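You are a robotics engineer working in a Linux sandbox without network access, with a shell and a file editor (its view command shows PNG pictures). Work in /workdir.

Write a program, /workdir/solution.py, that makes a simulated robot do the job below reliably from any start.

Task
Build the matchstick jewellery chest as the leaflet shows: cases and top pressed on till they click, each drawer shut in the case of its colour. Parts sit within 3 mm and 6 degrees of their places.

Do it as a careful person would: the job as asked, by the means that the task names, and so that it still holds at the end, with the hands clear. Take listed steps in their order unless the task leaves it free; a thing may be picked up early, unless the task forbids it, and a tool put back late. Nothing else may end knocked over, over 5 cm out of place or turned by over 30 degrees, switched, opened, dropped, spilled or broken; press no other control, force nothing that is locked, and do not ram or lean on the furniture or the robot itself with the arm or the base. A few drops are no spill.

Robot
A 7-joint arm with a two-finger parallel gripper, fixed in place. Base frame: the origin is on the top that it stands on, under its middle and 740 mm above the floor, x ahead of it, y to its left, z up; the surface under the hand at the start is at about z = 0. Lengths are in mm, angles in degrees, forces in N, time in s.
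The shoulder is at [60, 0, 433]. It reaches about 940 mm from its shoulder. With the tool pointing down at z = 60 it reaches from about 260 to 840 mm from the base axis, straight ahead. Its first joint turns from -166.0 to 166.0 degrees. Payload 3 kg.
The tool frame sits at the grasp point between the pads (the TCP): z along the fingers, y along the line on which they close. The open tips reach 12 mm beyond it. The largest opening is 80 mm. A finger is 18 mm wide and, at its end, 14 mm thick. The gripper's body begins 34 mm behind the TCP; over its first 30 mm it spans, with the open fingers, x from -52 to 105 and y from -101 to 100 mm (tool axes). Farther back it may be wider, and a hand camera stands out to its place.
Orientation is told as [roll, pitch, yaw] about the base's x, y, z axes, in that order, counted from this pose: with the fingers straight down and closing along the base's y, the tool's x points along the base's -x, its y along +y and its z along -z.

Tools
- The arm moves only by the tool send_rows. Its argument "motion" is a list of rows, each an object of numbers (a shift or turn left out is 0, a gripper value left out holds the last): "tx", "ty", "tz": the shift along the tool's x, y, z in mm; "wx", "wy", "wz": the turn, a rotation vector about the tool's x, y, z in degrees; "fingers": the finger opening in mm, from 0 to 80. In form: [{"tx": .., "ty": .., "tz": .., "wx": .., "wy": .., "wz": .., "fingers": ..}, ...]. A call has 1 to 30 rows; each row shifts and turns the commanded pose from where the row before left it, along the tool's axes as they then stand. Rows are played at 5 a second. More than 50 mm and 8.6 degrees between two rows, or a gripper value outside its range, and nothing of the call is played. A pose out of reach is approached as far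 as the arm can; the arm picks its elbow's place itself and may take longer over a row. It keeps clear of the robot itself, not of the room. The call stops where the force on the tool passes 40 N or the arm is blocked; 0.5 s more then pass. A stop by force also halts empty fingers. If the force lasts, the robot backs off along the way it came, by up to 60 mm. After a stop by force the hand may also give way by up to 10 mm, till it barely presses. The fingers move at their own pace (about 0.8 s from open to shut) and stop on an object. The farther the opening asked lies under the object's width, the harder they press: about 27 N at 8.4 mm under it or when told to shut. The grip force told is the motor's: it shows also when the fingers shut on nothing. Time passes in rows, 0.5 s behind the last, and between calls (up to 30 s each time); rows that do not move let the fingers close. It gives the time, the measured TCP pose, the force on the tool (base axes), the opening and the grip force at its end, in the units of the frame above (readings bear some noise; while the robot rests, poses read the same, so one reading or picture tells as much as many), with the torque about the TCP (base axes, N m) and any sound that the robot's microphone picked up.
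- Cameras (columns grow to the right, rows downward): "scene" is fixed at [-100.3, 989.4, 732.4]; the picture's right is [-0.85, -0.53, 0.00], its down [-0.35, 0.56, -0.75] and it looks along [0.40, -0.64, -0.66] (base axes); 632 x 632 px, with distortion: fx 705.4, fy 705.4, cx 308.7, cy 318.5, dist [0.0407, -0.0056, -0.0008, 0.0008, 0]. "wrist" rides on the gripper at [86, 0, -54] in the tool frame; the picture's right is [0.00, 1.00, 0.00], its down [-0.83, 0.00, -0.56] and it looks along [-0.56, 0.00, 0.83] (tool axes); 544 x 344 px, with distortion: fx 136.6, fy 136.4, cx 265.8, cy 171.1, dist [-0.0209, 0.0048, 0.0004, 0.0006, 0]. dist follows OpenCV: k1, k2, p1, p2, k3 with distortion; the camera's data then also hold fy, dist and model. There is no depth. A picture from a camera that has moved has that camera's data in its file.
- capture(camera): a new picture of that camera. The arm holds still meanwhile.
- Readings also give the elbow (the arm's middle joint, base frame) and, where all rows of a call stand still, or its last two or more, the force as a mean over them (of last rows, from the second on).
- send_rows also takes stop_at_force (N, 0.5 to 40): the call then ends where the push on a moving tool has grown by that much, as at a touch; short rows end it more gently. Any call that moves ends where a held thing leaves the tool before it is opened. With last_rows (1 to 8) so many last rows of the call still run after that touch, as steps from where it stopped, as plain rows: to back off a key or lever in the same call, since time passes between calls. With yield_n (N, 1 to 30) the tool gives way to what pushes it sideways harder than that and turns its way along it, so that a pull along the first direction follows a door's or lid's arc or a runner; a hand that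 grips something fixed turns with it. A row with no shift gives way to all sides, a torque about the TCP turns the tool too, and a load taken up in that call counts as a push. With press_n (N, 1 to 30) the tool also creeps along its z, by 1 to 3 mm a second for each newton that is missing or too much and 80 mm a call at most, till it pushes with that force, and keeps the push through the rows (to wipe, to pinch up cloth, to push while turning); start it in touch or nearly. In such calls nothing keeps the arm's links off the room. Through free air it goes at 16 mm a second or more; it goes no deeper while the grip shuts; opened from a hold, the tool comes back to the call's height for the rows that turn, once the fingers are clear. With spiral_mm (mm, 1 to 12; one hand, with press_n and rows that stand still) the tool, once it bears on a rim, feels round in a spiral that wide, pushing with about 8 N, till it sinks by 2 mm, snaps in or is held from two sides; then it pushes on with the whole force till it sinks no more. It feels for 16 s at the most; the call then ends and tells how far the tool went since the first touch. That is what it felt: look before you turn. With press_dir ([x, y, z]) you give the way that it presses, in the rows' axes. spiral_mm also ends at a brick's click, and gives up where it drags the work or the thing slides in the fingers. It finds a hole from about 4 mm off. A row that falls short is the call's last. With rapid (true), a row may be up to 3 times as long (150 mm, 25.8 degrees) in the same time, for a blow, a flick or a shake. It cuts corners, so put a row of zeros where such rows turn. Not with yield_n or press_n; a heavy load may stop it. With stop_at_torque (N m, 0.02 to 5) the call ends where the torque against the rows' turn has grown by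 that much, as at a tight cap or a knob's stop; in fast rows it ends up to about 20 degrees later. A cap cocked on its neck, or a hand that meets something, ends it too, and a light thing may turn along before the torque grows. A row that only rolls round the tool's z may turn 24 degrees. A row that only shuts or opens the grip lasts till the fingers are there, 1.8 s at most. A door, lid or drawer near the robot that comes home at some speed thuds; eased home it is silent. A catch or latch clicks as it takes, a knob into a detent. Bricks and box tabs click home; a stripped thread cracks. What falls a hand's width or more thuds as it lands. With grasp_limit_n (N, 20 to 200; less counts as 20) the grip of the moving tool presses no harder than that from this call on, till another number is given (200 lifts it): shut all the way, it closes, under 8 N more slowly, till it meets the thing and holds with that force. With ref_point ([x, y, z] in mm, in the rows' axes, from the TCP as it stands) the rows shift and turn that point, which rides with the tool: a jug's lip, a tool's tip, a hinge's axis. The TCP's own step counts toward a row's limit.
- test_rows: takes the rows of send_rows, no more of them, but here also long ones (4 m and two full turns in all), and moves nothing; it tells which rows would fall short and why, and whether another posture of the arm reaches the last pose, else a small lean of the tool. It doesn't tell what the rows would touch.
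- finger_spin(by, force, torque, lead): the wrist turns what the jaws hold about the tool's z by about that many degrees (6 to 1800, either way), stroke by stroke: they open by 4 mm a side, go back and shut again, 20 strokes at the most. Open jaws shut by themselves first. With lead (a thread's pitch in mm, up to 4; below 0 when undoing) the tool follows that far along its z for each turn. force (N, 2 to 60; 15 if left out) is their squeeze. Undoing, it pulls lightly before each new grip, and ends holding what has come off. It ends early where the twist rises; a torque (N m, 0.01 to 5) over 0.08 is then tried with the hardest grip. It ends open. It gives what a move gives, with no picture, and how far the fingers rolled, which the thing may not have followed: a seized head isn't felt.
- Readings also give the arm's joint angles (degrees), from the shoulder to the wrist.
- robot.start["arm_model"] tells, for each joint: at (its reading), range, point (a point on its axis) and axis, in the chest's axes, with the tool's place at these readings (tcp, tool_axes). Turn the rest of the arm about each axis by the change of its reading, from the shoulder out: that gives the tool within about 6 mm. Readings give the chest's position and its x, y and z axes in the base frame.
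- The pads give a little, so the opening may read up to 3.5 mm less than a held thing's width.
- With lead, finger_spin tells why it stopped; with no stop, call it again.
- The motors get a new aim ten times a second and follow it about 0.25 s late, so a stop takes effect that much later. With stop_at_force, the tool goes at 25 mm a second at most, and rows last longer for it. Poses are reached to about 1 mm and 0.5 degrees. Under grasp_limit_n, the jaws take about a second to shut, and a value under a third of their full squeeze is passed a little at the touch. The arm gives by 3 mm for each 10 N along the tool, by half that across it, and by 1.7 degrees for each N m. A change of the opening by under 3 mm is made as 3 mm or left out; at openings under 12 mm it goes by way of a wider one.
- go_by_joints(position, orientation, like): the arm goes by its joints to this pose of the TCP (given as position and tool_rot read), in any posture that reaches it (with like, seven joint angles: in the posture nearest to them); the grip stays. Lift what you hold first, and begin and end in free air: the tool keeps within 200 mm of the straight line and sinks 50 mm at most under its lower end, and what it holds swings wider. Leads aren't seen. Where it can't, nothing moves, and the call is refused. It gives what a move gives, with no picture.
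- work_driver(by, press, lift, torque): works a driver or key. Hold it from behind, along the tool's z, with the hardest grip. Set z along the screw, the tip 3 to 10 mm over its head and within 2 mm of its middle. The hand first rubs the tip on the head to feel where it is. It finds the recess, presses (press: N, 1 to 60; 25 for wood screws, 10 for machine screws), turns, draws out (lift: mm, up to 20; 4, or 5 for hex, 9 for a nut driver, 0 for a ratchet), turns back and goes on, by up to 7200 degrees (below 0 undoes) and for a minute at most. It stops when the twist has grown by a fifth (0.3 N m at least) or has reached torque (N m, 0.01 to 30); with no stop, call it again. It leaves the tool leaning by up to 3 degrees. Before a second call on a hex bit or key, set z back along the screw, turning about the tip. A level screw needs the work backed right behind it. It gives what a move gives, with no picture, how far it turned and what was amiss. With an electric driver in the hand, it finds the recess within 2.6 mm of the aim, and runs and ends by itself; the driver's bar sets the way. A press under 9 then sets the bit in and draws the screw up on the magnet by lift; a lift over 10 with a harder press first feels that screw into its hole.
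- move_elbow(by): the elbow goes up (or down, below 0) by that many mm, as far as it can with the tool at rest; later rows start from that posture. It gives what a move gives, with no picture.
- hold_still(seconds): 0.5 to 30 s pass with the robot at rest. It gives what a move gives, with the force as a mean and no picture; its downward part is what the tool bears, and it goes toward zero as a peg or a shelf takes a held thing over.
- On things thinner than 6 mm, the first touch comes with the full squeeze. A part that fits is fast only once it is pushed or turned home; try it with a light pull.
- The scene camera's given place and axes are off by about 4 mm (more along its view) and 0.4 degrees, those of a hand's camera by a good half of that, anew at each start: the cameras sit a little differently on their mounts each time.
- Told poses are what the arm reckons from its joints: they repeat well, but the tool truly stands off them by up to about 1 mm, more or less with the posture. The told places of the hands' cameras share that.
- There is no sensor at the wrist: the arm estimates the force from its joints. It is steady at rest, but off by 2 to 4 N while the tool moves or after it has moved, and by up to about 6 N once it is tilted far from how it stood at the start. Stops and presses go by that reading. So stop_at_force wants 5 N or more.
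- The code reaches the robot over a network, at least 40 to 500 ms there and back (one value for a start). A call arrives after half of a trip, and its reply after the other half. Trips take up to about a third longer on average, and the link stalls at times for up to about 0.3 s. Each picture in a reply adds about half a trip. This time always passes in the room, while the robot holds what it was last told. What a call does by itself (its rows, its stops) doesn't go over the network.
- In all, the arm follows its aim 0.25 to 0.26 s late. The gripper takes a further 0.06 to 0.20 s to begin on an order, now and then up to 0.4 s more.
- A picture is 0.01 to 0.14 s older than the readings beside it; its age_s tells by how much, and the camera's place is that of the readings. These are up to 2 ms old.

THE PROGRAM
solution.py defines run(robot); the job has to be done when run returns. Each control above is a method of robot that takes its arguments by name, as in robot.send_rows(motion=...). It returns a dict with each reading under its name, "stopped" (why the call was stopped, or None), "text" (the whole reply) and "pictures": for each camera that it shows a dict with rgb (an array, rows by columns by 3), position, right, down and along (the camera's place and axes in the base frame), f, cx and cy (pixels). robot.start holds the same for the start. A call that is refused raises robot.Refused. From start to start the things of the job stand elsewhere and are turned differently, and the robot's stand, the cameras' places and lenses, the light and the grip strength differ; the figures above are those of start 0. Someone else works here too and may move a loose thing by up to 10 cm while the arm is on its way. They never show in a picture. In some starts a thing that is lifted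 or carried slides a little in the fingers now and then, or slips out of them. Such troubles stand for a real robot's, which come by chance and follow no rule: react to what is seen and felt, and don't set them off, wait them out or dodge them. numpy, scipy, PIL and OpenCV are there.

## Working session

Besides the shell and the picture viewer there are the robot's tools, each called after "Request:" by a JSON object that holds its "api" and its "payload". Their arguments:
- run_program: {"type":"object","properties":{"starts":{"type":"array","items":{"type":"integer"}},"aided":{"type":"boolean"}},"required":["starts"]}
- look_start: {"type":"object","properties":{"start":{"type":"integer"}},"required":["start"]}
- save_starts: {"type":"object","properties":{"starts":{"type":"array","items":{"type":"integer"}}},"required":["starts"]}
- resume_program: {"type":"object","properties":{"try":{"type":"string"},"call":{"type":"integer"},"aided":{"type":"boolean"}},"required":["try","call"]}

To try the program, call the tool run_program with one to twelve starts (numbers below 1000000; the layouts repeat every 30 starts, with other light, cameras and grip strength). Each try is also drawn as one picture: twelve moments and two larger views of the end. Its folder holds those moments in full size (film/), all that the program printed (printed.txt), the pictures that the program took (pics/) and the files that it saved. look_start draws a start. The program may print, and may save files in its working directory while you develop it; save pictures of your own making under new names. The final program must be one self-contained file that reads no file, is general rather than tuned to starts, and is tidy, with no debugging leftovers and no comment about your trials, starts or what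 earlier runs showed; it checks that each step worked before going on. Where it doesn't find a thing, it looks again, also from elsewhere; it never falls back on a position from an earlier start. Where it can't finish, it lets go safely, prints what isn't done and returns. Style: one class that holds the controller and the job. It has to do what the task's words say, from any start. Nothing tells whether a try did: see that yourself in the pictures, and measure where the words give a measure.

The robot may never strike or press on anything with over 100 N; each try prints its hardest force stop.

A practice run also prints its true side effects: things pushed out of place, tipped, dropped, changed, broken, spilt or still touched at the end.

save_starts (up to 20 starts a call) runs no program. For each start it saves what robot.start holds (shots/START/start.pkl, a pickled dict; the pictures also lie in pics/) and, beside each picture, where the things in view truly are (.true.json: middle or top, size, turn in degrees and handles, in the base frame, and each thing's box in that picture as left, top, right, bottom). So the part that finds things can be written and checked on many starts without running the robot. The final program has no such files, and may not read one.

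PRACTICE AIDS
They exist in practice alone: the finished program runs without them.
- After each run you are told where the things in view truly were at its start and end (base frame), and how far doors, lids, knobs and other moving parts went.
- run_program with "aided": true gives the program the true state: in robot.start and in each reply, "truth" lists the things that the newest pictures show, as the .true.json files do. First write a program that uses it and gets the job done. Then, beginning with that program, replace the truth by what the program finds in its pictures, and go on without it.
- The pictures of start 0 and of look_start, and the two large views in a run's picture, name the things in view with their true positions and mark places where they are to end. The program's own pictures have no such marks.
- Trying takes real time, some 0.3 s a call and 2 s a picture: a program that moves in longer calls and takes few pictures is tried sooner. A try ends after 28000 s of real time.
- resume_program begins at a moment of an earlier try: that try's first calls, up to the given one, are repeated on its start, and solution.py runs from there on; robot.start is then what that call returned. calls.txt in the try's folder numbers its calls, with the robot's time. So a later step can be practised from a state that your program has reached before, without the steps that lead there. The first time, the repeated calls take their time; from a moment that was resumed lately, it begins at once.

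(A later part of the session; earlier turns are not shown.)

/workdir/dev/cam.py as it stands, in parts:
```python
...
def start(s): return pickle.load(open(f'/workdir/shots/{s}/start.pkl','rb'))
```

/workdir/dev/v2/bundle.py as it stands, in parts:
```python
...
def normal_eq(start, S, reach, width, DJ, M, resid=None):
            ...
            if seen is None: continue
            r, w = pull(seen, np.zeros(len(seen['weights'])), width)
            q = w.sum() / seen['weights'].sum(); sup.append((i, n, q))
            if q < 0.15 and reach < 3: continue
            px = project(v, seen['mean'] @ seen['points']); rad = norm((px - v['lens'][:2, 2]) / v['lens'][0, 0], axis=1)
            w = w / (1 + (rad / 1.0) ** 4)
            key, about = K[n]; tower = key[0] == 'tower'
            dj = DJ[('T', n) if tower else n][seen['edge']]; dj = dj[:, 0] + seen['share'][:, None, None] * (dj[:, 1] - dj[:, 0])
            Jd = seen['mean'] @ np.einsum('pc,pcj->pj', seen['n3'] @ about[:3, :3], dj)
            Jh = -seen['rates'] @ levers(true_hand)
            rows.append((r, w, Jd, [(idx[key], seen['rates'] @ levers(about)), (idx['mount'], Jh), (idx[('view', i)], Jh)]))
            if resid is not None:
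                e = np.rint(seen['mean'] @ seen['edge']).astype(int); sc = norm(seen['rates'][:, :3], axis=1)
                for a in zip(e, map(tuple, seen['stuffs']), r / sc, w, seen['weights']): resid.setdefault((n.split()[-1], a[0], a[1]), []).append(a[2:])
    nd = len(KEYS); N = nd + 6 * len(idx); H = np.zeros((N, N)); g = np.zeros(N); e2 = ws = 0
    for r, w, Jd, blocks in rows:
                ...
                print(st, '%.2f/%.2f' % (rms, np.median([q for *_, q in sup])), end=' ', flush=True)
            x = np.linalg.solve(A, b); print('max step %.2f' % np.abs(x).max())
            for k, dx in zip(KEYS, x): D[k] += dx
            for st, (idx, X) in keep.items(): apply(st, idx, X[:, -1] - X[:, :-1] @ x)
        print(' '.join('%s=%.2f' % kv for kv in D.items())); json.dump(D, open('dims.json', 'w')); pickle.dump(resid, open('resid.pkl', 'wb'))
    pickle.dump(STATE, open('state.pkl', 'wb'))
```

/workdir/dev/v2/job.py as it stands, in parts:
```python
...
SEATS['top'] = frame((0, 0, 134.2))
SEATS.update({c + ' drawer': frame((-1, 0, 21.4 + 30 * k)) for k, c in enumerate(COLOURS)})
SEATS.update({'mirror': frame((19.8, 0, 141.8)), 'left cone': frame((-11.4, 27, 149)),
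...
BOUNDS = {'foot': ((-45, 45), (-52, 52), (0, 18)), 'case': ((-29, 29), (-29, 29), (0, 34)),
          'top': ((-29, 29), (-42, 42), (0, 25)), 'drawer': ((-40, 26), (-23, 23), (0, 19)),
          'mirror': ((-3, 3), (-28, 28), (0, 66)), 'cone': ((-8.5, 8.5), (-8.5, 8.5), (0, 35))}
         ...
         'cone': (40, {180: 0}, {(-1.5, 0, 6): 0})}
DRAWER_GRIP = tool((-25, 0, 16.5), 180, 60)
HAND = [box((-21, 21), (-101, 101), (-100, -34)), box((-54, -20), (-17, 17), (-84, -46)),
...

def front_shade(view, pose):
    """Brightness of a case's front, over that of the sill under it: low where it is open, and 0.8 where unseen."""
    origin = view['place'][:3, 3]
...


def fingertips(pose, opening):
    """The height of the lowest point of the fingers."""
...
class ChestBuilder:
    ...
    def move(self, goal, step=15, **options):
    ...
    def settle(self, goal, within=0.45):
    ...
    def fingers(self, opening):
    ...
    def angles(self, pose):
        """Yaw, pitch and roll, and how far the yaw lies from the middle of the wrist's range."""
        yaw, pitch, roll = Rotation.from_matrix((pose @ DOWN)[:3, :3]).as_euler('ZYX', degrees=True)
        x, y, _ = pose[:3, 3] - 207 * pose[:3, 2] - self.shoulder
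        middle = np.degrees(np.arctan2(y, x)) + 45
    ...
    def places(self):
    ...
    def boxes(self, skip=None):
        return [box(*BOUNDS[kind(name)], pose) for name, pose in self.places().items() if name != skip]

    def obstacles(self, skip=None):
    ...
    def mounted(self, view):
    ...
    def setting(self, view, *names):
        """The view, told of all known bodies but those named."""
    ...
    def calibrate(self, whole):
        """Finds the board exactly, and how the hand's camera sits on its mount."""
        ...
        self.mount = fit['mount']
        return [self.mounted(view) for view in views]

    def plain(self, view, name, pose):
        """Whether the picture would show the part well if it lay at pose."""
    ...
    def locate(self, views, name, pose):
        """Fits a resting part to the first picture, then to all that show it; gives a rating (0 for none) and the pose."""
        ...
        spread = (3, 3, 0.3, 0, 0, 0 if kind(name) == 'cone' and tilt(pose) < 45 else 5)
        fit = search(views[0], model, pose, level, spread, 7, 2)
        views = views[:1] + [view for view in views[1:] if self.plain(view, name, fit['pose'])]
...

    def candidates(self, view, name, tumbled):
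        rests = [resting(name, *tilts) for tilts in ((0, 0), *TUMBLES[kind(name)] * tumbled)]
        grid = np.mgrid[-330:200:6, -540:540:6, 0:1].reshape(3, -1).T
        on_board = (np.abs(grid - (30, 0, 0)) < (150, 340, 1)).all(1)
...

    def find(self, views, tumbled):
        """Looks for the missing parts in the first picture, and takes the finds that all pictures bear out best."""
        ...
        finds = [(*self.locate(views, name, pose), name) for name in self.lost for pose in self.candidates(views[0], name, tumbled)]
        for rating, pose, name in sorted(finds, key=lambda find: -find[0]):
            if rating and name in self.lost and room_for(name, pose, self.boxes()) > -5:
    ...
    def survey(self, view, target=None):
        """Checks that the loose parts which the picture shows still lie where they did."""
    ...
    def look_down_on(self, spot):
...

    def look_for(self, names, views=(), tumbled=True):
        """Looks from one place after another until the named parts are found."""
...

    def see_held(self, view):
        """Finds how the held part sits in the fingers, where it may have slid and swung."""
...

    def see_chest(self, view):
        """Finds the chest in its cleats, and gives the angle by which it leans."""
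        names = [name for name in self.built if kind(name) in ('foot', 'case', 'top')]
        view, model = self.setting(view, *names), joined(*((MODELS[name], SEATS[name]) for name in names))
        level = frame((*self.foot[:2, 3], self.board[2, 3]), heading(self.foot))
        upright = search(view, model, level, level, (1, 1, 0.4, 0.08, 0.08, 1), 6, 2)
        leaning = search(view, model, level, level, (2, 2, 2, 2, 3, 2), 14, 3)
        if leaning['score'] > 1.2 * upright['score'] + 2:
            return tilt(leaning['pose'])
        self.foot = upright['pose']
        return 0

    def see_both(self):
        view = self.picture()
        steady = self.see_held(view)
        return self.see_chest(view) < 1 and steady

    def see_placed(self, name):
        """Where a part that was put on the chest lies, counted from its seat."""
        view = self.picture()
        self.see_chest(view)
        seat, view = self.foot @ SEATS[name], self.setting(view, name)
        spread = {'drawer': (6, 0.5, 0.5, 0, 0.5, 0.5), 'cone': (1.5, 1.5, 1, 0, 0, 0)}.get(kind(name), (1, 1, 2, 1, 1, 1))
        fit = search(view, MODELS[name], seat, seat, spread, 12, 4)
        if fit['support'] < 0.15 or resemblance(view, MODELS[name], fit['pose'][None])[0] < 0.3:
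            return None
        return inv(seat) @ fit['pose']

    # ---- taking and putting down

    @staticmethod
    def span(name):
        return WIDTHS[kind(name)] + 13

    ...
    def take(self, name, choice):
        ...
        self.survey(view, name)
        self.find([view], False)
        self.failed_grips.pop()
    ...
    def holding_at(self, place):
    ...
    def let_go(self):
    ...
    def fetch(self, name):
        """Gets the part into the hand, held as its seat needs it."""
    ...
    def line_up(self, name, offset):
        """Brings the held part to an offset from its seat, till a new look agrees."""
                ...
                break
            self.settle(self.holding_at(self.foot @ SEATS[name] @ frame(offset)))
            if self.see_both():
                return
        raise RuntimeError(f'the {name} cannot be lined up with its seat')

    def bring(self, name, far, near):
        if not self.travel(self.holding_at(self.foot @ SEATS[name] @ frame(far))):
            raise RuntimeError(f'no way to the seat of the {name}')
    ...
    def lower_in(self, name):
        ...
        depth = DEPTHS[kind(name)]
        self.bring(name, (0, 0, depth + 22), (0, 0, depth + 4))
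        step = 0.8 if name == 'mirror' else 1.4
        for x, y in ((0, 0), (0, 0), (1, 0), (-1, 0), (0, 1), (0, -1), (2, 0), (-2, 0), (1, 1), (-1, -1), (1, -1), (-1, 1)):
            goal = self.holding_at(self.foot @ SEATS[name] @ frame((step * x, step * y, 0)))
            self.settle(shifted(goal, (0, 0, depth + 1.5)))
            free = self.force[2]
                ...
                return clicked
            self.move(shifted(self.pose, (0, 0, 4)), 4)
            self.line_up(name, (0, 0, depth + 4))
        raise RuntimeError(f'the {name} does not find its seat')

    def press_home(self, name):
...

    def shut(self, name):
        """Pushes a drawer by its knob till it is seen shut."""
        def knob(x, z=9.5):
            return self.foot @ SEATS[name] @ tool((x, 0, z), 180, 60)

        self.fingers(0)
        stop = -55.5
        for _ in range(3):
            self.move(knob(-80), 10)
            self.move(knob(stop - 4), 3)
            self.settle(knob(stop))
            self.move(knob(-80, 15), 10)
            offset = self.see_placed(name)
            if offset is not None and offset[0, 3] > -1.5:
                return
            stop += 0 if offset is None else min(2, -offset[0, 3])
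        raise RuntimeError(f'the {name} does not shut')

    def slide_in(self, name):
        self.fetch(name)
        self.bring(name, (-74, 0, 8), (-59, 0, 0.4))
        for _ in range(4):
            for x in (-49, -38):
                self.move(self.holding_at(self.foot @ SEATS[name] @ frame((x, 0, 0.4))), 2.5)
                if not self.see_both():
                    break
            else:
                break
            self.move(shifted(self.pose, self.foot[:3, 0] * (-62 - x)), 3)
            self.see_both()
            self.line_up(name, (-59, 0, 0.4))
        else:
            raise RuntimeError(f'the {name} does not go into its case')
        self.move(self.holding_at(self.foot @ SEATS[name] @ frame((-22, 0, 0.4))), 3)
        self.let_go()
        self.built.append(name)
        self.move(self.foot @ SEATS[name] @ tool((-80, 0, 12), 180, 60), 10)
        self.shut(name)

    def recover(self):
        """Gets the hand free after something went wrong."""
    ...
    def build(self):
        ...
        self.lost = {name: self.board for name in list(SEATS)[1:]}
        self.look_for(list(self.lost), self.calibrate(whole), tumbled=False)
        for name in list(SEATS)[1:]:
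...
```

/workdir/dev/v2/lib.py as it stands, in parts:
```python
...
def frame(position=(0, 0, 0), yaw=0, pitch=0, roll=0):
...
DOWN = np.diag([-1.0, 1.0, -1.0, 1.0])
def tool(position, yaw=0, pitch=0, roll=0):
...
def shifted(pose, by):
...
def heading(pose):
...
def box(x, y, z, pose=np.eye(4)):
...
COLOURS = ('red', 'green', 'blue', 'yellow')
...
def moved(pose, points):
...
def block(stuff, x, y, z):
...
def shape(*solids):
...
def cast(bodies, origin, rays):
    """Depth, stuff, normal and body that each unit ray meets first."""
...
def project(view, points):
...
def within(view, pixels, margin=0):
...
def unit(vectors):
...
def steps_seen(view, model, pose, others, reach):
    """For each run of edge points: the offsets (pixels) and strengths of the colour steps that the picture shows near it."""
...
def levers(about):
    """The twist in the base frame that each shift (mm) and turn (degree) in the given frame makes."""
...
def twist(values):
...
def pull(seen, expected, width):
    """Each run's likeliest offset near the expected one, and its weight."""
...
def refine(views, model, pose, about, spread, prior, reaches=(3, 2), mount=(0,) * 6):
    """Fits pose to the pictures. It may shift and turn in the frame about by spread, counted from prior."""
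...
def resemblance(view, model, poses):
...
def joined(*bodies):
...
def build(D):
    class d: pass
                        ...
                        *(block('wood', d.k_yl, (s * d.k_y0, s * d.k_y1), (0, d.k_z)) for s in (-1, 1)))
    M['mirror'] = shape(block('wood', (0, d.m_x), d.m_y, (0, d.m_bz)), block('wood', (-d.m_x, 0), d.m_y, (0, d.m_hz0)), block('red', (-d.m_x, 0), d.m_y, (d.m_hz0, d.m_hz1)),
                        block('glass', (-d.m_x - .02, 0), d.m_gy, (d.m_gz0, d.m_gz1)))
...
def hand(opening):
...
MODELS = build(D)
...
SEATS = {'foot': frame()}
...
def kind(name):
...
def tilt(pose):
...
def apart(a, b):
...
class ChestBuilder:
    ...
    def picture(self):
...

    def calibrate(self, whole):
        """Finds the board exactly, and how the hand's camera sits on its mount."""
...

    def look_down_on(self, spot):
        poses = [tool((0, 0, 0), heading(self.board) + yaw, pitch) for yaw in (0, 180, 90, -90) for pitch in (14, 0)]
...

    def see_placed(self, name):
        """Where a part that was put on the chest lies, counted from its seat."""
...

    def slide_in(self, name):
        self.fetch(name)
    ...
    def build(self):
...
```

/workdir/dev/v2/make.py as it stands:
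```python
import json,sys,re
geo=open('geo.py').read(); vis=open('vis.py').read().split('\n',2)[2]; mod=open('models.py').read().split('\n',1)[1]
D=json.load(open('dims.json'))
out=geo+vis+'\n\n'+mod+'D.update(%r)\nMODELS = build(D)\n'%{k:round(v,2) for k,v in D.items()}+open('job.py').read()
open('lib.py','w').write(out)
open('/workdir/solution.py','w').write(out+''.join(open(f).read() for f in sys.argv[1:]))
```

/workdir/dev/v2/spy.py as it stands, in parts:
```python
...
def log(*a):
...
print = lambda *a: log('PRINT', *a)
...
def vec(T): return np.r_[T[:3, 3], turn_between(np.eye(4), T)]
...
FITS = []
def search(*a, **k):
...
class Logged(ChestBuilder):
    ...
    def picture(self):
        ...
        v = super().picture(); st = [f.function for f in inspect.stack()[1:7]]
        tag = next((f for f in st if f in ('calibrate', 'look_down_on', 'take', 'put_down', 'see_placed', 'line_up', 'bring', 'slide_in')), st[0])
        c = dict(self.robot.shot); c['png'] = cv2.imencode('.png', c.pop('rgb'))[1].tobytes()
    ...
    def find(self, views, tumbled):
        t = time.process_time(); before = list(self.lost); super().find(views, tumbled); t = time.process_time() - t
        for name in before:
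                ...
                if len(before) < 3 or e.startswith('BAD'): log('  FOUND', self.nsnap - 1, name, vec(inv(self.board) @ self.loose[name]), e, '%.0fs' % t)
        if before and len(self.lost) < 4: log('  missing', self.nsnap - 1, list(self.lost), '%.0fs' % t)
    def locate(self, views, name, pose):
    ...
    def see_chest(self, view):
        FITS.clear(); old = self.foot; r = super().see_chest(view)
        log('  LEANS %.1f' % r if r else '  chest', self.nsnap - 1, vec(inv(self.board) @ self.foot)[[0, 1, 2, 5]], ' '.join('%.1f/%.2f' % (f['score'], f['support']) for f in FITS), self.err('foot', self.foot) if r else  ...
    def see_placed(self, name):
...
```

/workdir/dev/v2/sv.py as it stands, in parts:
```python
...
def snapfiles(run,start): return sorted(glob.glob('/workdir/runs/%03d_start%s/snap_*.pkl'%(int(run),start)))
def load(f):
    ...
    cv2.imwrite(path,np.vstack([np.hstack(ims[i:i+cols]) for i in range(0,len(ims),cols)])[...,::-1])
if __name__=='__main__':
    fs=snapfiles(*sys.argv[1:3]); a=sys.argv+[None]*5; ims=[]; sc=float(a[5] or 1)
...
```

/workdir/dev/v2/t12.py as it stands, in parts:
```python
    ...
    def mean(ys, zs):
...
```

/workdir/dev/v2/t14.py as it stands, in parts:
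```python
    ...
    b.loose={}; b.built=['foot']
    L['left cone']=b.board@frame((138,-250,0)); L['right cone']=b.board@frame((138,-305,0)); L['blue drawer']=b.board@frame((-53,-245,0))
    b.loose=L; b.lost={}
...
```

View /workdir/tmp/a.png

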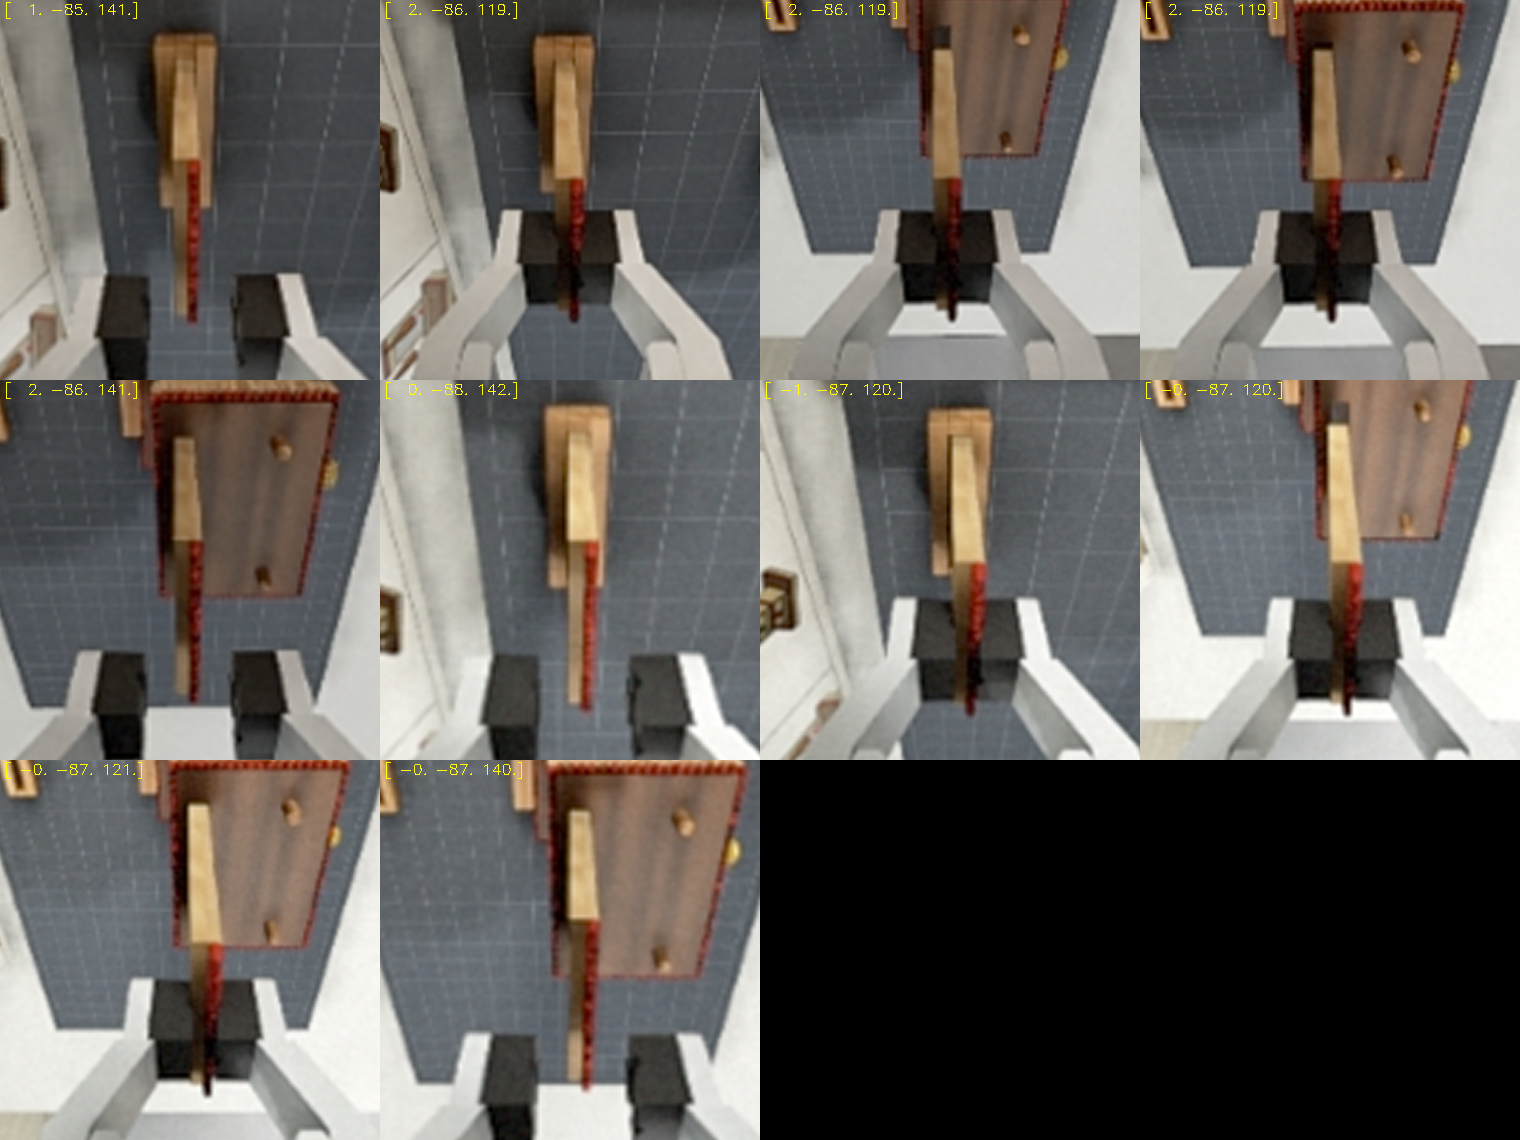

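```bash
cd /workdir/dev/v2;  export OMP_NUM_THREADS=1; cat > b2.py <<'E'
"""b2.py run:start[:last],... ITER WIDTH [keys-prefixes]: joint fit of dims on new snaps (poses start from what the program saw)"""
from sv import *
import lib, json, os, collections
np.set_printoptions(suppress=True, precision=2, linewidth=200)
D = dict(lib.D); D.update(json.load(open('dims.json')))
D.setdefault('s_dx', -2.5); D.setdefault('s_dz', 7.2); D.setdefault('s_mx', 19.8); D.setdefault('s_mz', 7.6)
KEYS = list(D)
def seats(D):
    S = dict(SEATS)
    for k, c in enumerate(COLOURS):
        S[c + ' case'] = frame((0, 0, D['s_0'] + D['s_case'] * k)); S[c + ' drawer'] = S[c + ' case'] @ frame((D['s_dx'], 0, D['s_dz']))
    S['top'] = frame((0, 0, D['s_0'] + 4 * D['s_case'])); S['mirror'] = S['top'] @ frame((D['s_mx'], 0, D['s_mz'])); return S
def edges(D):
    M = build(D); S = seats(D)
    return {**{n: m['edges'] for n, m in M.items()}, **{('T', n): moved(S[n], M[n]['edges']) for n in SEATS}}
def dim_jac(D):
    e0 = edges(D); out = {n: np.zeros((*e.shape, len(KEYS))) for n, e in e0.items()}
    for j, k in enumerate(KEYS):
        e1 = edges({**D, k: D[k] + 0.01})
        for n in e0: out[n][..., j] = (e1[n] - e0[n]) / 0.01
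    return out
def snaps(spec):
    run, start, *last = spec.split(':'); fs = snapfiles(run, start)[:int(last[0]) if last else None]; out = []
    S = [pickle.load(open(f, 'rb')) for f in fs]
    for i, f in enumerate(fs):
        b, v, s = load(f); nxt = S[min(i + 1, len(S) - 1)]
        b.mount = np.eye(4); v = b.picture(); ref = S[5]; loose = dict(s['loose'])
        if s['tag'] in ('calibrate', 'look_down_on') and len(s['built']) == 1 and i < 14: loose = dict([t for t in S if t['tag'] in ('calibrate', 'look_down_on') and len(t['built']) == 1][-1]['loose'])
        elif s['tag'] == 'take': loose.update({n: p for n, p in nxt['loose'].items() if n in loose})
        out.append(dict(view={'rgb': v['rgb'].astype(np.uint8), 'lens': v['lens']}, told=v['place'], pose=s['pose'], opening=s['opening'], mount=ref['mount'], board=ref['board'], loose=loose,
                        foot=nxt['foot'] if i > 4 else ref['foot'], built=s['built'], held=s['held'], in_hand=nxt['in_hand'] if nxt['held'] == s['held'] else s['in_hand'], tag=s['tag'], holder=S[-1]['holder']))
    return out
STATE = pickle.load(open('state2.pkl', 'rb')) if os.path.exists('state2.pkl') else {}
def normal_eq(start, S, reach, width, DJ, M, resid=None):
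    P = STATE.setdefault(start, {}); idx = {}; prior = {}
    def par(key, sig):
        if key not in idx: idx[key] = len(idx); prior[key] = np.array(sig, float); P.setdefault(key, np.zeros(6))
        return P[key]
    rows = []; ST = seats(D); sup = []; epoch = 0; hold = 0
    for i, s in enumerate(S):
        if i and (len(s['built']) != len(S[i - 1]['built']) or s['tag'] in ('slide_in', 'see_placed') or S[i - 1]['tag'] == 'slide_in'): epoch += 1
        if i and (s['held'] != S[i - 1]['held'] or s['held'] and apart(s['in_hand'], S[i - 1]['in_hand']) > 2.5): hold += 1
        err = par(('view', i), (.25, .25, .25, .05, .05, .05)); mount = par('mount', (1, 1, 1, .2, .2, .2))
        true_hand = s['pose'] @ twist(err)
        v = dict(s['view']); v['rgb'] = v['rgb'].astype(np.float32); v['place'] = true_hand @ twist(mount) @ s['mount'] @ inv(s['pose']) @ s['told']
        B = {}; K = {}
        def add(n, key, base, sig, local=np.eye(4)):
            base = P.setdefault(('base', key), base)
            K[n] = (key, base @ twist(par(key, sig))); B[n] = (M[n], K[n][1] @ local)
        for n, p in s['loose'].items():
            if tilt(p) < 3: add(n, (n, tuple((p[:2, 3] / 12).round())), frame((*p[:2, 3], s['board'][2, 3]), heading(p)), (1, 1, .15, .01, .01, 1.5))
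        for n in s['built']:
            if 'cone' in n: B[n] = (M[n], s['foot'] @ SEATS[n])
            else: add(n, ('tower', epoch), frame((*s['foot'][:2, 3], s['board'][2, 3]), heading(s['foot'])), (1, 1, .15, .02, .02, 1), ST[n])
        for n in ('board', 'cleats'): add(n, 'board', s['board'], (1, 1, .3, .01, .01, .5))
        if s['holder'] is not None: add('holder', 'holder', s['board'] @ frame((142, 0, 0)), (.5, .5, .15, .01, .01, .5))
        if s['held']:
            n = s['held']; key = ('hold', hold); base = P.setdefault(('base', key), s['in_hand'])
            K[n] = (key, true_hand @ base @ twist(par(key, (1, 1, .4, .3, .5, .4)))); B[n] = (M[n], K[n][1])
        B['hand'] = (hand(s['opening']), true_hand)
        for n in K:
            m, p = B[n]
            if norm(moved(p, m['middle']) - v['place'][:3, 3]) > 240 and n != 'board': continue
            seen = steps_seen(v, m, p, [b for k, b in B.items() if k != n], reach)
            if seen is None: continue
            r, w = pull(seen, np.zeros(len(seen['weights'])), width)
            q = w.sum() / seen['weights'].sum(); sup.append((i, n, q))
            if q < 0.15 and reach < 3: continue
            px = project(v, seen['mean'] @ seen['points']); rad = norm((px - v['lens'][:2, 2]) / v['lens'][0, 0], axis=1)
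            w = w / (1 + (rad / 1.0) ** 4)
            key, about = K[n]; tower = key[0] == 'tower'
            dj = DJ[('T', n) if tower else n][seen['edge']]; dj = dj[:, 0] + seen['share'][:, None, None] * (dj[:, 1] - dj[:, 0])
            Jd = seen['mean'] @ np.einsum('pc,pcj->pj', seen['n3'] @ about[:3, :3], dj)
            Jh = -seen['rates'] @ levers(true_hand)
            rows.append((r, w, Jd, [(idx[key], seen['rates'] @ levers(about)), (idx['mount'], Jh)] + [(idx[('view', i)], Jh)] * (key[0] != 'hold')))
            if resid is not None:
                e = np.rint(seen['mean'] @ seen['edge']).astype(int); sc = norm(seen['rates'][:, :3], axis=1)
                for a in zip(e, map(tuple, seen['stuffs']), r / sc, w, seen['weights']): resid.setdefault((n.split()[-1], a[0], a[1]), []).append(a[2:])
    nd = len(KEYS); N = nd + 6 * len(idx); H = np.zeros((N, N)); g = np.zeros(N); e2 = ws = 0
    for r, w, Jd, blocks in rows:
        J = np.hstack([Jd] + [b for _, b in blocks]); ii = np.r_[np.arange(nd), np.concatenate([nd + 6 * k + np.arange(6) for k, _ in blocks])]
        w = w / 0.7 ** 2; H[np.ix_(ii, ii)] += J.T @ (J * w[:, None]); g[ii] += J.T @ (w * r); e2 += (w * r * r).sum(); ws += w.sum()
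    for key, k in idx.items():
        ii = nd + 6 * k + np.arange(6); H[ii, ii] += 1 / prior[key] ** 2; g[ii] -= P[key] / prior[key] ** 2
    return H, g, idx, np.sqrt(e2 / ws), sup
if __name__ == '__main__':
    starts = sys.argv[1].split(','); nd = len(KEYS); D0 = dict(D); free = tuple(sys.argv[4].split(',')) if len(sys.argv) > 4 else ('',)
    SS = {st: snaps(st) for st in starts}
    for it in range(int(sys.argv[2])):
        M = build(D); DJ = dim_jac(D); A = np.diag([4. if k.startswith(free) else 1e9 for k in KEYS]); b = np.zeros(nd); keep = {}; resid = {}; Q = collections.defaultdict(list)
        for st in starts:
            H, g, idx, rms, sup = normal_eq(st, SS[st], 2.5 * float(sys.argv[3]), float(sys.argv[3]), DJ, M, resid)
            X = np.linalg.solve(H[nd:, nd:], np.c_[H[nd:, :nd], g[nd:]]); A += H[:nd, :nd] - H[:nd, nd:] @ X[:, :-1]; b += g[:nd] - H[:nd, nd:] @ X[:, -1]; keep[st] = (idx, X)
            for _, n, q in sup: Q[kind(n)].append(q)
        x = np.linalg.solve(A, b); print('max step %.2f' % np.abs(x).max(), *['%s %.2f' % (k, np.mean(q)) for k, q in Q.items()], flush=True)
        for k, dx in zip(KEYS, x): D[k] += dx
        for st, (idx, X) in keep.items():
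            y = X[:, -1] - X[:, :-1] @ x
            for key, k in idx.items(): STATE[st][key] += y[6 * k:6 * k + 6]
    print(' '.join('%s=%.2f(%+.2f)' % (k, v, v - D0[k]) for k, v in D.items() if abs(v - D0[k]) > .05)); json.dump(D, open('dims.json', 'w')); pickle.dump(resid, open('resid.pkl', 'wb'))
    for st in starts: print(st, 'mount', STATE[st]['mount'])
    pickle.dump(STATE, open('state2.pkl', 'wb'))
E
cp dims.json dims_old.json; python - <<'E'
import json
D=json.load(open('dims.json')); D.update(m_bz=60,m_hx=-0.5,m_hz1=65.3,m_gz0=18); json.dump(D,open('dims.json','w'))
s=open('models.py').read()
s=s.replace("block('wood', (-d.m_x, 0), d.m_y, (0, d.m_hz0)), block('red', (-d.m_x, 0), d.m_y, (d.m_hz0, d.m_hz1))","block('wood', (-d.m_x, 0), d.m_y, (0, d.m_hz0)), block('red', (-d.m_x, -0.5), d.m_y, (d.m_hz0, d.m_hz1))")
open('models.py','w').write(s)
E
python make.py spy.py; time python b2.py 24:0,24:7,24:11,24:9,24:2,24:10 5 1.3 m_b,m_h,m_g,m_y,h_; python make.py spy.py; python t15.py | cut -c1-400 | sed 's/np.int64//g'
```

```text
max step 0.51 drawer 0.62 case 0.52 foot 0.46 board 0.84 cleats 0.75 mirror 0.45 holder 0.51 cone 0.59 top 0.44
max step 0.54 drawer 0.64 case 0.53 foot 0.47 board 0.85 cleats 0.76 mirror 0.50 holder 0.53 cone 0.59 top 0.44
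max step 0.35 drawer 0.64 case 0.53 foot 0.47 board 0.85 cleats 0.76 mirror 0.52 holder 0.53 cone 0.59 top 0.44
max step 0.55 drawer 0.64 case 0.53 foot 0.47 board 0.85 cleats 0.76 mirror 0.53 holder 0.53 cone 0.59 top 0.44
max step 0.63 drawer 0.64 case 0.53 foot 0.47 board 0.85 cleats 0.76 mirror 0.53 holder 0.53 cone 0.59 top 0.44
m_bz=61.30(+1.30) m_y=27.80(+0.17) m_hz0=62.23(+0.13) m_hz1=64.95(-0.35) m_gz0=20.39(+2.39) m_gz1=51.93(+0.05) h_y=33.21(+0.12) h_z=8.95(-0.68)
24:0 mount [ 0.18 -0.1   0.19 -0.05 -0.09 -0.03]
24:7 mount [ 0.06 -0.09  0.21 -0.04 -0.05  0.03]
24:11 mount [ 0.21 -0.19  0.16 -0.11 -0.08  0.08]
24:9 mount [ 0.17  0.02 -0.13 -0.03  0.01  0.01]
24:2 mount [ 0.18 -0.    0.09 -0.01 -0.09 -0.08]
24:10 mount [ 0.15 -0.26  0.14 -0.07 -0.    0.05]
('left cone', 0, np.False_) 2 median 0.88 (0.93, 6, 7, 1, 52, -22, 31) (0.88, 6, 7, 1, 52, -22, 111)
('left cone', 0, True) 26 median 1.38 (1.08, 11, 5, 1, 138, -250, -32) (1.11, 11, 5, 1, 138, -250, 60) (1.24, 7, 5, 1, 138, -250, 115) (1.25, 7, 5, 1, 138, -250, 25) (1.27, 2, 5, 1, 138, -250, 76) (1.28, 7, 5, 1, 138, -250, -153) (1.3, 7, 5, 1, 138, -250, 150) (1.33, 0, 5, 1, 139, -305, -146) (1.33, 0, 5, 1, 139, -305, 124)
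('left cone', 1, True) 26 median 1.38 (1.08, 11, 5, (1), 138, -250, -32) (1.11, 11, 5, (1), 138, -250, 60) (1.23, 7, 5, (1), 138, -250, 115) (1.25, 7, 5, (1), 138, -250, 25) (1.27, 2, 5, (1), 138, -250, 76) (1.28, 7, 5, (1), 138, -250, -153) (1.3, 7, 5, (1), 138, -250, 150) (1.33, 0, 5, (1), 139, -305, -146) (1.33, 0, 5, (1), 
('mirror', 0, np.False_) 28 median 1.01 (1.15, 6, 7, 1, 138, 2, 179) (1.1, 6, 4, 1, 138, 1, -180) (1.1, 6, 4, 1, 138, 0, -180) (1.1, 2, 7, 1, 139, 2, 179) (1.08, 9, 4, 1, 138, -1, -180) (1.08, 2, 7, 1, 139, -1, 179) (1.06, 10, 4, 1, 138, -1, -178) (1.06, 9, 7, 1, 138, -2, 179) (1.05, 9, 7, 1, 138, 0, 179)
('mirror', 0, np.True_) 29 median 1.07 (0.94, 0, 3, 1, 142, -2, 0) (0.95, 11, 7, 1, 142, 0, 0) (0.96, 7, 7, 1, 142, 0, 0) (0.96, 11, 7, 1, 142, -1, 0) (0.97, 0, 7, 1, 142, 0, 0) (1.0, 7, 3, 1, 142, 0, 0) (1.01, 2, 7, 1, 142, 1, 0) (1.02, 10, 7, 1, 141, 0, -1) (1.02, 10, 7, 1, 141, 0, -1)
('mirror', 1, np.False_) 27 median 0.95 (1.03, 6, 7, (4), 138, 1, 179) (1.02, 6, 7, (4), 138, -2, 180) (1.02, 6, 4, (3), 138, 0, -180) (1.01, 9, 7, (4), 138, -1, 180) (1.01, 9, 7, (4), 138, -1, 180) (1.0, 9, 4, (3), 139, -1, 179) (0.98, 10, 7, (4), 138, -2, 179) (0.98, 10, 4, (3), 138, -2, 180) (0.98, 10, 3, (3), 138, -2, 179)
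('mirror', 1, np.True_) 31 median 1.09 (0.9, 0, 1, (4), 142, 0, -1) (0.92, 7, 7, (4), 142, 4, 0) (0.96, 0, 3, (3), 142, -2, 0) (1.01, 0, 7, (4), 142, 0, 0) (1.01, 11, 7, (3), 142, 0, 0) (1.02, 11, 3, (3), 142, 1, 0) (1.02, 11, 7, (3), 142, 0, 0) (1.03, 7, 7, (4), 142, 0, 0) (1.04, 11, 4, (2), 142, 0, 1)
real	0m33.601s
user	0m30.907s
sys	0m1.637s
```

```bash
cd /workdir/dev/v2; python - <<'E'
s=open('job.py').read()
def rep(a,b,n=1):
    global s
    assert s.count(a)>=1,a
    s=s.replace(a,b)
def between(a,b,new):
    global s
    i=s.index(a); j=s.index(b,i); s=s[:i]+new+s[j:]
rep("frame((-1, 0, 21.4 + 30 * k))","frame((-2.5, 0, 21.4 + 30 * k))")
rep("DRAWER_GRIP = ","FRONTS = {'case': (-29, (2.5, 4.5, 16, 19, 22), 90), 'mirror': (-3, (55, 58, 35, 40, 45), 180)}\nDRAWER_GRIP = ")
between("def front_shade(","def fingertips(",'''def front_shade(view, name, pose):
    """Brightness of the middle of a part's front over that of its rim: low at an opening or glass, 0.8 if unseen."""
    origin, (x, heights, _) = view['place'][:3, 3], FRONTS[kind(name)]
    points = moved(pose, np.array(list(itertools.product([x], range(-18, 19, 3), heights))))
    rays, distance, pixels = unit(points - origin), norm(points - origin, axis=1), project(view, points)
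    if ((rays @ pose[:3, 0] < distance / 750) | (cast(view['others'], origin, rays)[0] < distance) | ~within(view, pixels)).any():
        return 0.8
    shades = cv2.remap(view['rgb'], pixels[None].astype(np.float32), None, cv2.INTER_LINEAR).reshape(-1, 5, 3) + 5
    return shades[:, 2:].mean() / shades[:, :2].mean()


def facing(views, name, pose):
    """An upright case or mirror, turned if the pictures show that its front is on another side."""
    if kind(name) not in FRONTS or tilt(pose) > 45:
        return pose
    turns = [pose @ frame(yaw=yaw) for yaw in range(0, 360, FRONTS[kind(name)][2])]
    return min(turns, key=lambda turn: sum(front_shade(view, name, turn) for view in views))


''')
between("        fit = search(views[0], model, pose, level, spread, 7, 2)","    def candidates(",'''        pose = search(views[0], model, pose, level, spread, 7, 2)['pose']
        views = views[:1] + [view for view in views[1:] if self.plain(view, name, pose)]
        pose = facing(views, name, pose)
        fit = refine(views, model, pose, level, spread, pose, (4, 3, 2))
        looks = {other: np.mean([resemblance(view, MODELS[other], fit['pose'][None]) for view in views])
                 for other in SEATS if kind(other) == kind(name)}
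        rating = looks[name] + fit['support']
        likely = looks[name] >= max(0.55, *looks.values()) and rating > (0.88 if name in ('top', 'mirror') else 0.98)
        return rating * likely, fit['pose']

''')
rep("np.mgrid[-330:200:6, -540:540:6, 0:1]","np.mgrid[-330:180:6, -540:540:6, 0:1]")
between("    def find(self","        for rating, pose, name in",'''    def find(self, views, names, tumbled=False):
        """Looks for missing parts in the first picture, and takes the finds that all pictures bear out best."""
        names = [name for name in names if name in self.lost]
        views = [self.setting(view) for view in views if names]
        finds = [(*self.locate(views, name, pose), name) for name in names for pose in self.candidates(views[0], name, tumbled)]
''')
between("    def look_for(self","    def see_held(",'''    def look_for(self, names, tumbled=True):
        """Looks from one place after another until the named parts are found."""
        spots = [(70, 0), (130, -260), (-60, -230), (-40, 260), (120, 200), (-70, 0), (30, -130), (30, 130)]
        if tumbled:
            spots += [(-210, v) for v in (0, 220, -220)] + [(30, 430), (30, -430)]
        spots = list(moved(self.board, np.c_[spots, np.zeros(len(spots))]))
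        if tumbled and names[0] in self.lost:
            last = self.lost[names[0]][:3, 3]
            spots = sorted([last] + spots, key=lambda spot: norm((spot - last)[:2]))
        views = []
        for spot in spots:
            view = self.look_down_on(spot) if self.lost.keys() & names else None
            if view:
                views = [view, *views[:3]]
                self.survey(view)
                self.find(views, names, tumbled)

    def take_stock(self, views):
        """Finds all parts on the board, the cones last as bits of the others may look like them."""
        for v in (-220, 220):
            view = self.look_down_on(moved(self.board, np.array([30, v, 0])))
            views = [view] + views if view else views
        for names in (list(SEATS)[1:-2], list(SEATS)[-2:]):
            for first in range(len(views)):
                self.find(views[first:] + views[:first], names)
            self.look_for(names, tumbled=False)

''')
rep("self.find([view], False)","self.find([view], self.lost)")
rep("self.look_for(list(self.lost), self.calibrate(whole), tumbled=False)","self.take_stock(self.calibrate(whole))")
rep("return [self.mounted(view) for view in views]","return [self.mounted(view) for view in views[::-1]]")
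rep("""        return [box(*BOUNDS[kind(name)], pose) for name, pose in self.places().items() if name != skip]
""","""        bounds = {**BOUNDS, 'top': (*BOUNDS['top'][:2], (0, 15))} if 'top' in self.built else BOUNDS
        return [box(*bounds[kind(name)], pose) for name, pose in self.places().items() if name != skip]
""")
between("    def see_chest(","    # ---- taking and putting down",'''    def see_chest(self, view):
        """Finds the chest in its cleats, and gives its pose, which is not kept if it leans."""
        names = [name for name in self.built if kind(name) in ('foot', 'case', 'top')]
        view, model = self.setting(view, *names), joined(*((MODELS[name], SEATS[name]) for name in names))
        level = frame((*self.foot[:2, 3], self.board[2, 3]), heading(self.foot))
        upright = search(view, model, level, level, (1, 1, 0.4, 0.08, 0.08, 1), 6, 2)
        leaning = search(view, model, level, level, (2, 2, 2, 2, 3, 2), 14, 3)
        if leaning['score'] > 1.15 * upright['score'] + 2:
            return leaning['pose']
        self.foot = upright['pose']
        return self.foot

    def see_both(self):
        """Looks at the held part and the chest; tells whether the one sits as it did and the other stands upright."""
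        view = self.picture()
        steady = self.see_held(view)
        return tilt(self.see_chest(view)) < 1 and steady

    def see_placed(self, name):
        """Where a part that was put on the chest lies, counted from its seat."""
        view = self.picture()
        seat = self.see_chest(view) @ SEATS[name]
        view, model, spread = self.setting(view, name), MODELS[name], (1, 1, 2, 1, 1, 1)
        if kind(name) == 'drawer':
            model, spread = shape(model['solids'][-1]), (6, 0.5, 0.3, 0, 0, 0)
        if kind(name) == 'cone':
            spread = (1.5, 1.5, 1, 0, 0, 0)
        fit = search(view, model, seat, seat, spread, 12, 4)
        if fit['support'] < 0.2 or resemblance(view, model, fit['pose'][None])[0] < 0.3:
            return None
        return inv(seat) @ fit['pose']

''')
between("    def shut(self","    def recover(",'''    def shut(self, name):
        """Pushes a drawer by its knob till it is seen shut."""
        def knob(x, z=9.5):
            return self.foot @ SEATS[name] @ tool((x, 0, z), 180, 60)

        self.fingers(0)
        for stop in (-53.5, -52.5, -51.5):
            self.move(knob(-78), 10)
            self.move(knob(stop - 4), 3)
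            self.settle(knob(stop))
            self.move(knob(-78, 15), 10)
            offset = self.see_placed(name)
            if offset is not None and offset[0, 3] > -1.3:
                return
        raise RuntimeError(f'the {name} does not shut')

    def feed(self, name, offset):
        """Moves the held drawer on to an offset from its seat, and tells whether it got there or pushed the chest."""
        self.move(self.holding_at(self.foot @ SEATS[name] @ frame(offset)), 2)
        view = self.picture()
        steady = self.see_held(view)
        reached = inv(self.see_chest(view) @ SEATS[name]) @ self.pose @ self.in_hand
        return steady and reached[0, 3] > offset[0] - 2.3

    def slide_in(self, name):
        self.fetch(name)
        self.bring(name, (-72, 0, 8))
        for y, z in ((0, 1.3), (0, 1.9), (0, 1.3), (0.8, 1.3), (-0.8, 1.3), (0, 0.6), (0, 2.5)):
            self.line_up(name, (-56.5, y, z))
            self.settle(self.holding_at(self.foot @ SEATS[name] @ frame((-55, y, z))), 0.35)
            if self.feed(name, (-46.5, y, z)) and self.feed(name, (-40, y, z)):
                break
            self.draw_out(name)
        else:
            raise RuntimeError(f'the {name} does not go into its case')
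        self.move(self.holding_at(self.foot @ SEATS[name] @ frame((-20, 0, 1))), 3)
        self.let_go()
        self.built.append(name)
        self.move(self.foot @ SEATS[name] @ tool((-78, 0, 12), 180, 60), 10)
        self.shut(name)

    def draw_out(self, name):
        depth = (inv(self.foot @ SEATS[name]) @ self.pose @ self.in_hand)[0, 3]
        self.move(shifted(self.pose, self.foot[:3, 0] * (-62 - depth)), 3)
        self.see_both()

''')
rep("def bring(self, name, far, near):","def bring(self, name, offset):")
rep("self.holding_at(self.foot @ SEATS[name] @ frame(far))","self.holding_at(self.foot @ SEATS[name] @ frame(offset))")
rep("""        self.see_both()
        self.line_up(name, near)
""","""        self.see_both()
""")
rep("""        self.bring(name, (0, 0, depth + 22), (0, 0, depth + 4))
""","""        self.bring(name, (0, 0, depth + 22))
""")
rep("""            goal = self.holding_at(self.foot @ SEATS[name] @ frame((step * x, step * y, 0)))
""","""            self.line_up(name, (0, 0, depth + 4))
            goal = self.holding_at(self.foot @ SEATS[name] @ frame((step * x, step * y, 0)))
""")
rep("""            self.move(shifted(self.pose, (0, 0, 4)), 4)
            self.line_up(name, (0, 0, depth + 4))
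""","""            self.move(shifted(self.pose, (0, 0, 4)), 4)
""")
rep("""        yaw, pitch, roll = Rotation.from_matrix((pose @ DOWN)[:3, :3]).as_euler('ZYX', degrees=True)
""","""        turn = pose @ DOWN
        yaw, pitch, roll = np.degrees(np.arctan2([turn[1, 0], -turn[2, 0], turn[2, 1]], [turn[0, 0], norm(turn[2, 1:3]), turn[2, 2]]))
""")
open('job.py','w').write(s)

s=open('spy.py').read()
rep("def find(self, views, tumbled):","def find(self, views, names, tumbled=False):")
rep("super().find(views, tumbled)","super().find(views, names, tumbled)")
rep("if before and len(self.lost) < 4: log(","if set(names) & set(self.lost) and len(self.lost) < 4 and self.built[1:]: log(")
rep("""        log('  LEANS %.1f' % r if r else '  chest', self.nsnap - 1, vec(inv(self.board) @ self.foot)[[0, 1, 2, 5]], ' '.join('%.1f/%.2f' % (f['score'], f['support']) for f in FITS), self.err('foot', self.foot) if r else ''); return r""",
"""        log('  LEANS %.1f' % tilt(r) if r is not self.foot else '  chest', self.nsnap - 1, vec(inv(self.board) @ r)[[0, 1, 2, 5]], ' '.join('%.1f/%.2f' % (f['score'], f['support']) for f in FITS), self.err('foot', r) if r is not self.foot else ''); return r
    def feed(self, name, offset):
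        f0 = self.force; r = super().feed(name, offset); log('  fed' if r else '  JAM', offset, vec(inv(self.foot @ SEATS[name]) @ self.pose @ self.in_hand)[:3], (self.force - f0) @ self.foot[:3, :3]); return r""")
rep("'line_up', 'bring', 'slide_in')","'line_up', 'bring', 'feed', 'slide_in')")
open('spy.py','w').write(s)
s=open('b2.py').read()
rep("s['tag'] in ('slide_in', 'see_placed') or S[i - 1]['tag'] == 'slide_in'","s['tag'] in ('slide_in', 'feed', 'see_placed') or S[i - 1]['tag'] in ('slide_in', 'feed')")
open('b2.py','w').write(s)
E
python make.py spy.py; export OMP_NUM_THREADS=1; sed -i "s/L\['left cone'\]=/L['red drawer']=b.board@frame((47,-245,0)); L.setdefault('mirror',b.board@frame((142,0,0))); L.setdefault('green case',b.board@frame((80,160,0))); L['left cone']=/" t14.py; python t14.py; python t15.py | cut -c1-300 | sed 's/np.int64//g'
```

```text
0 mirror final [-0.  0. 42.] [-0.26 15.    0.   90.5 ] at 1.0 seat 1.0 False
0 left cone final [-1.5  -0.   17.98] [120.    40.     0.    30.54] at 1.0 seat 0.3 False
0 right cone final [-1.5   0.   17.98] [120.    40.     0.    36.48] at 1.0 seat 0.3 False
7 mirror final [ 0.  0. 42.] [-0.05 15.    0.   92.89] at 1.0 seat 1.0 False
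7 left cone final [-1.5   0.   17.98] [120.    40.     0.    26.77] at 1.0 seat 0.3 False
7 right cone final [-1.5   0.   17.98] [120.    40.     0.    32.57] at 1.0 seat 0.3 False
9 red drawer regrip [-2.    0.   16.38] [-0.   10.    0.   77.13] at 0.9 seat 1.0 [-66. 150.]
9 mirror final [ 0.  0. 42.] [ 0.   15.    0.   92.19] at 1.0 seat 1.0 False
9 left cone final [-1.5   0.   17.98] [120.    40.     0.    27.68] at 1.0 seat 0.3 False
9 right cone final [-1.5  -0.   17.98] [120.    40.     0.    33.92] at 1.0 seat 0.3 False
2 red case final [ 0.  0. 21.] [ -0.06  -0.     0.   122.02] at 0.7 seat 0.9 False
2 mirror final [ 0.  0. 42.] [ 0.03 15.    0.   93.56] at 1.0 seat 1.0 False
2 left cone final [-1.5  -0.   17.98] [120.    40.     0.    26.05] at 1.0 seat 0.3 False
2 right cone final [-1.5   0.   17.98] [120.    40.     0.    31.09] at 1.0 seat 0.3 False
10 red drawer regrip [-2.   -0.   16.38] [-0.   10.    0.   79.95] at 0.9 seat 1.0 [-66. 150.]
10 green drawer regrip [-2. -0. 15.] [179.85  -0.     0.    68.59] at 0.7 seat 1.0 [-66. 150.]
10 mirror final [ 0.  0. 42.] [-0.06 15.    0.   93.81] at 1.0 seat 1.0 False
10 left cone final [-1.5   0.   17.98] [120.    40.     0.    25.39] at 1.0 seat 0.3 False
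10 right cone final [-1.5  -0.   17.98] [120.    40.     0.    31.33] at 1.0 seat 0.3 False
('left cone', 0, True) 26 median 1.38 (1.08, 11, 5, 1, 138, -250, -32) (1.1, 11, 5, 1, 138, -250, 60) (1.23, 7, 5, 1, 138, -250, 115) (1.24, 7, 5, 1, 138, -250, 25) (1.27, 2, 5, 1, 138, -250, 76) (1.28, 7, 5, 1, 138, -250, -153) (1.29, 7, 5, 1, 138, -250, 150) (1.33, 0, 5, 1, 139, -305, -146) (1.33,
('left cone', 1, True) 26 median 1.38 (1.08, 11, 5, (1), 138, -250, -32) (1.1, 11, 5, (1), 138, -250, 60) (1.23, 7, 5, (1), 138, -250, 115) (1.24, 7, 5, (1), 138, -250, 25) (1.27, 2, 5, (1), 138, -250, 76) (1.28, 7, 5, (1), 138, -250, -153) (1.29, 7, 5
('mirror', 0, np.False_) 18 median 1.0 (1.15, 6, 7, 1, 138, 2, 179) (1.09, 2, 7, 1, 139, 1, 179) (1.09, 2, 7, 1, 139, -1, 179) (1.06, 9, 7, 1, 138, -1, 179) (1.06, 6, 7, 1, 138, -5, 180) (1.05, 9, 7, 1, 138, 0, 179) (1.02, 9, 3, 1, 180, -5, -63) (1.02, 7, 4, 1, 142, 6, -1) (1.02, 7, 4, 1, 142, -5, 0
('mirror', 0, np.True_) 42 median 1.08 (0.88, 10, 3, 1, 140, -1, -1) (0.94, 0, 3, 1, 142, -2, 0) (0.95, 11, 7, 1, 142, -1, 0) (0.96, 7, 7, 1, 142, 0, 0) (0.96, 11, 7, 1, 142, -1, 0) (0.96, 11, 7, 1, 142, -1, 0) (0.96, 11, 7, 1, 142, 0, 0) (0.97, 0, 7, 1, 142, 0, 0) (0.97, 0, 7, 1, 142, 0, 0)
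('mirror', 1, np.False_) 6 median 0.97 (1.03, 6, 7, (4), 138, 1, 179) (1.03, 6, 7, (4), 138, -2, 180) (1.01, 9, 7, (4), 138, -1, 180) (0.97, 6, 7, (4), 138, 7, 180) (0.93, 2, 3, (4), 143, -4, 0) (0.89, 7, 4, (3), 142, 6, -1)
('mirror', 1, np.True_) 53 median 1.05 (0.88, 2, 3, (4), 141, -2, 3) (0.91, 0, 1, (4), 142, 0, -1) (0.92, 7, 7, (4), 142, 4, 0) (0.92, 11, 7, (3), 142, 1, -1) (0.93, 11, 3, (3), 141, 0, 0) (0.94, 0, 3, (3), 142, -2, 0) (0.96, 0, 3, (3), 142, -2
```

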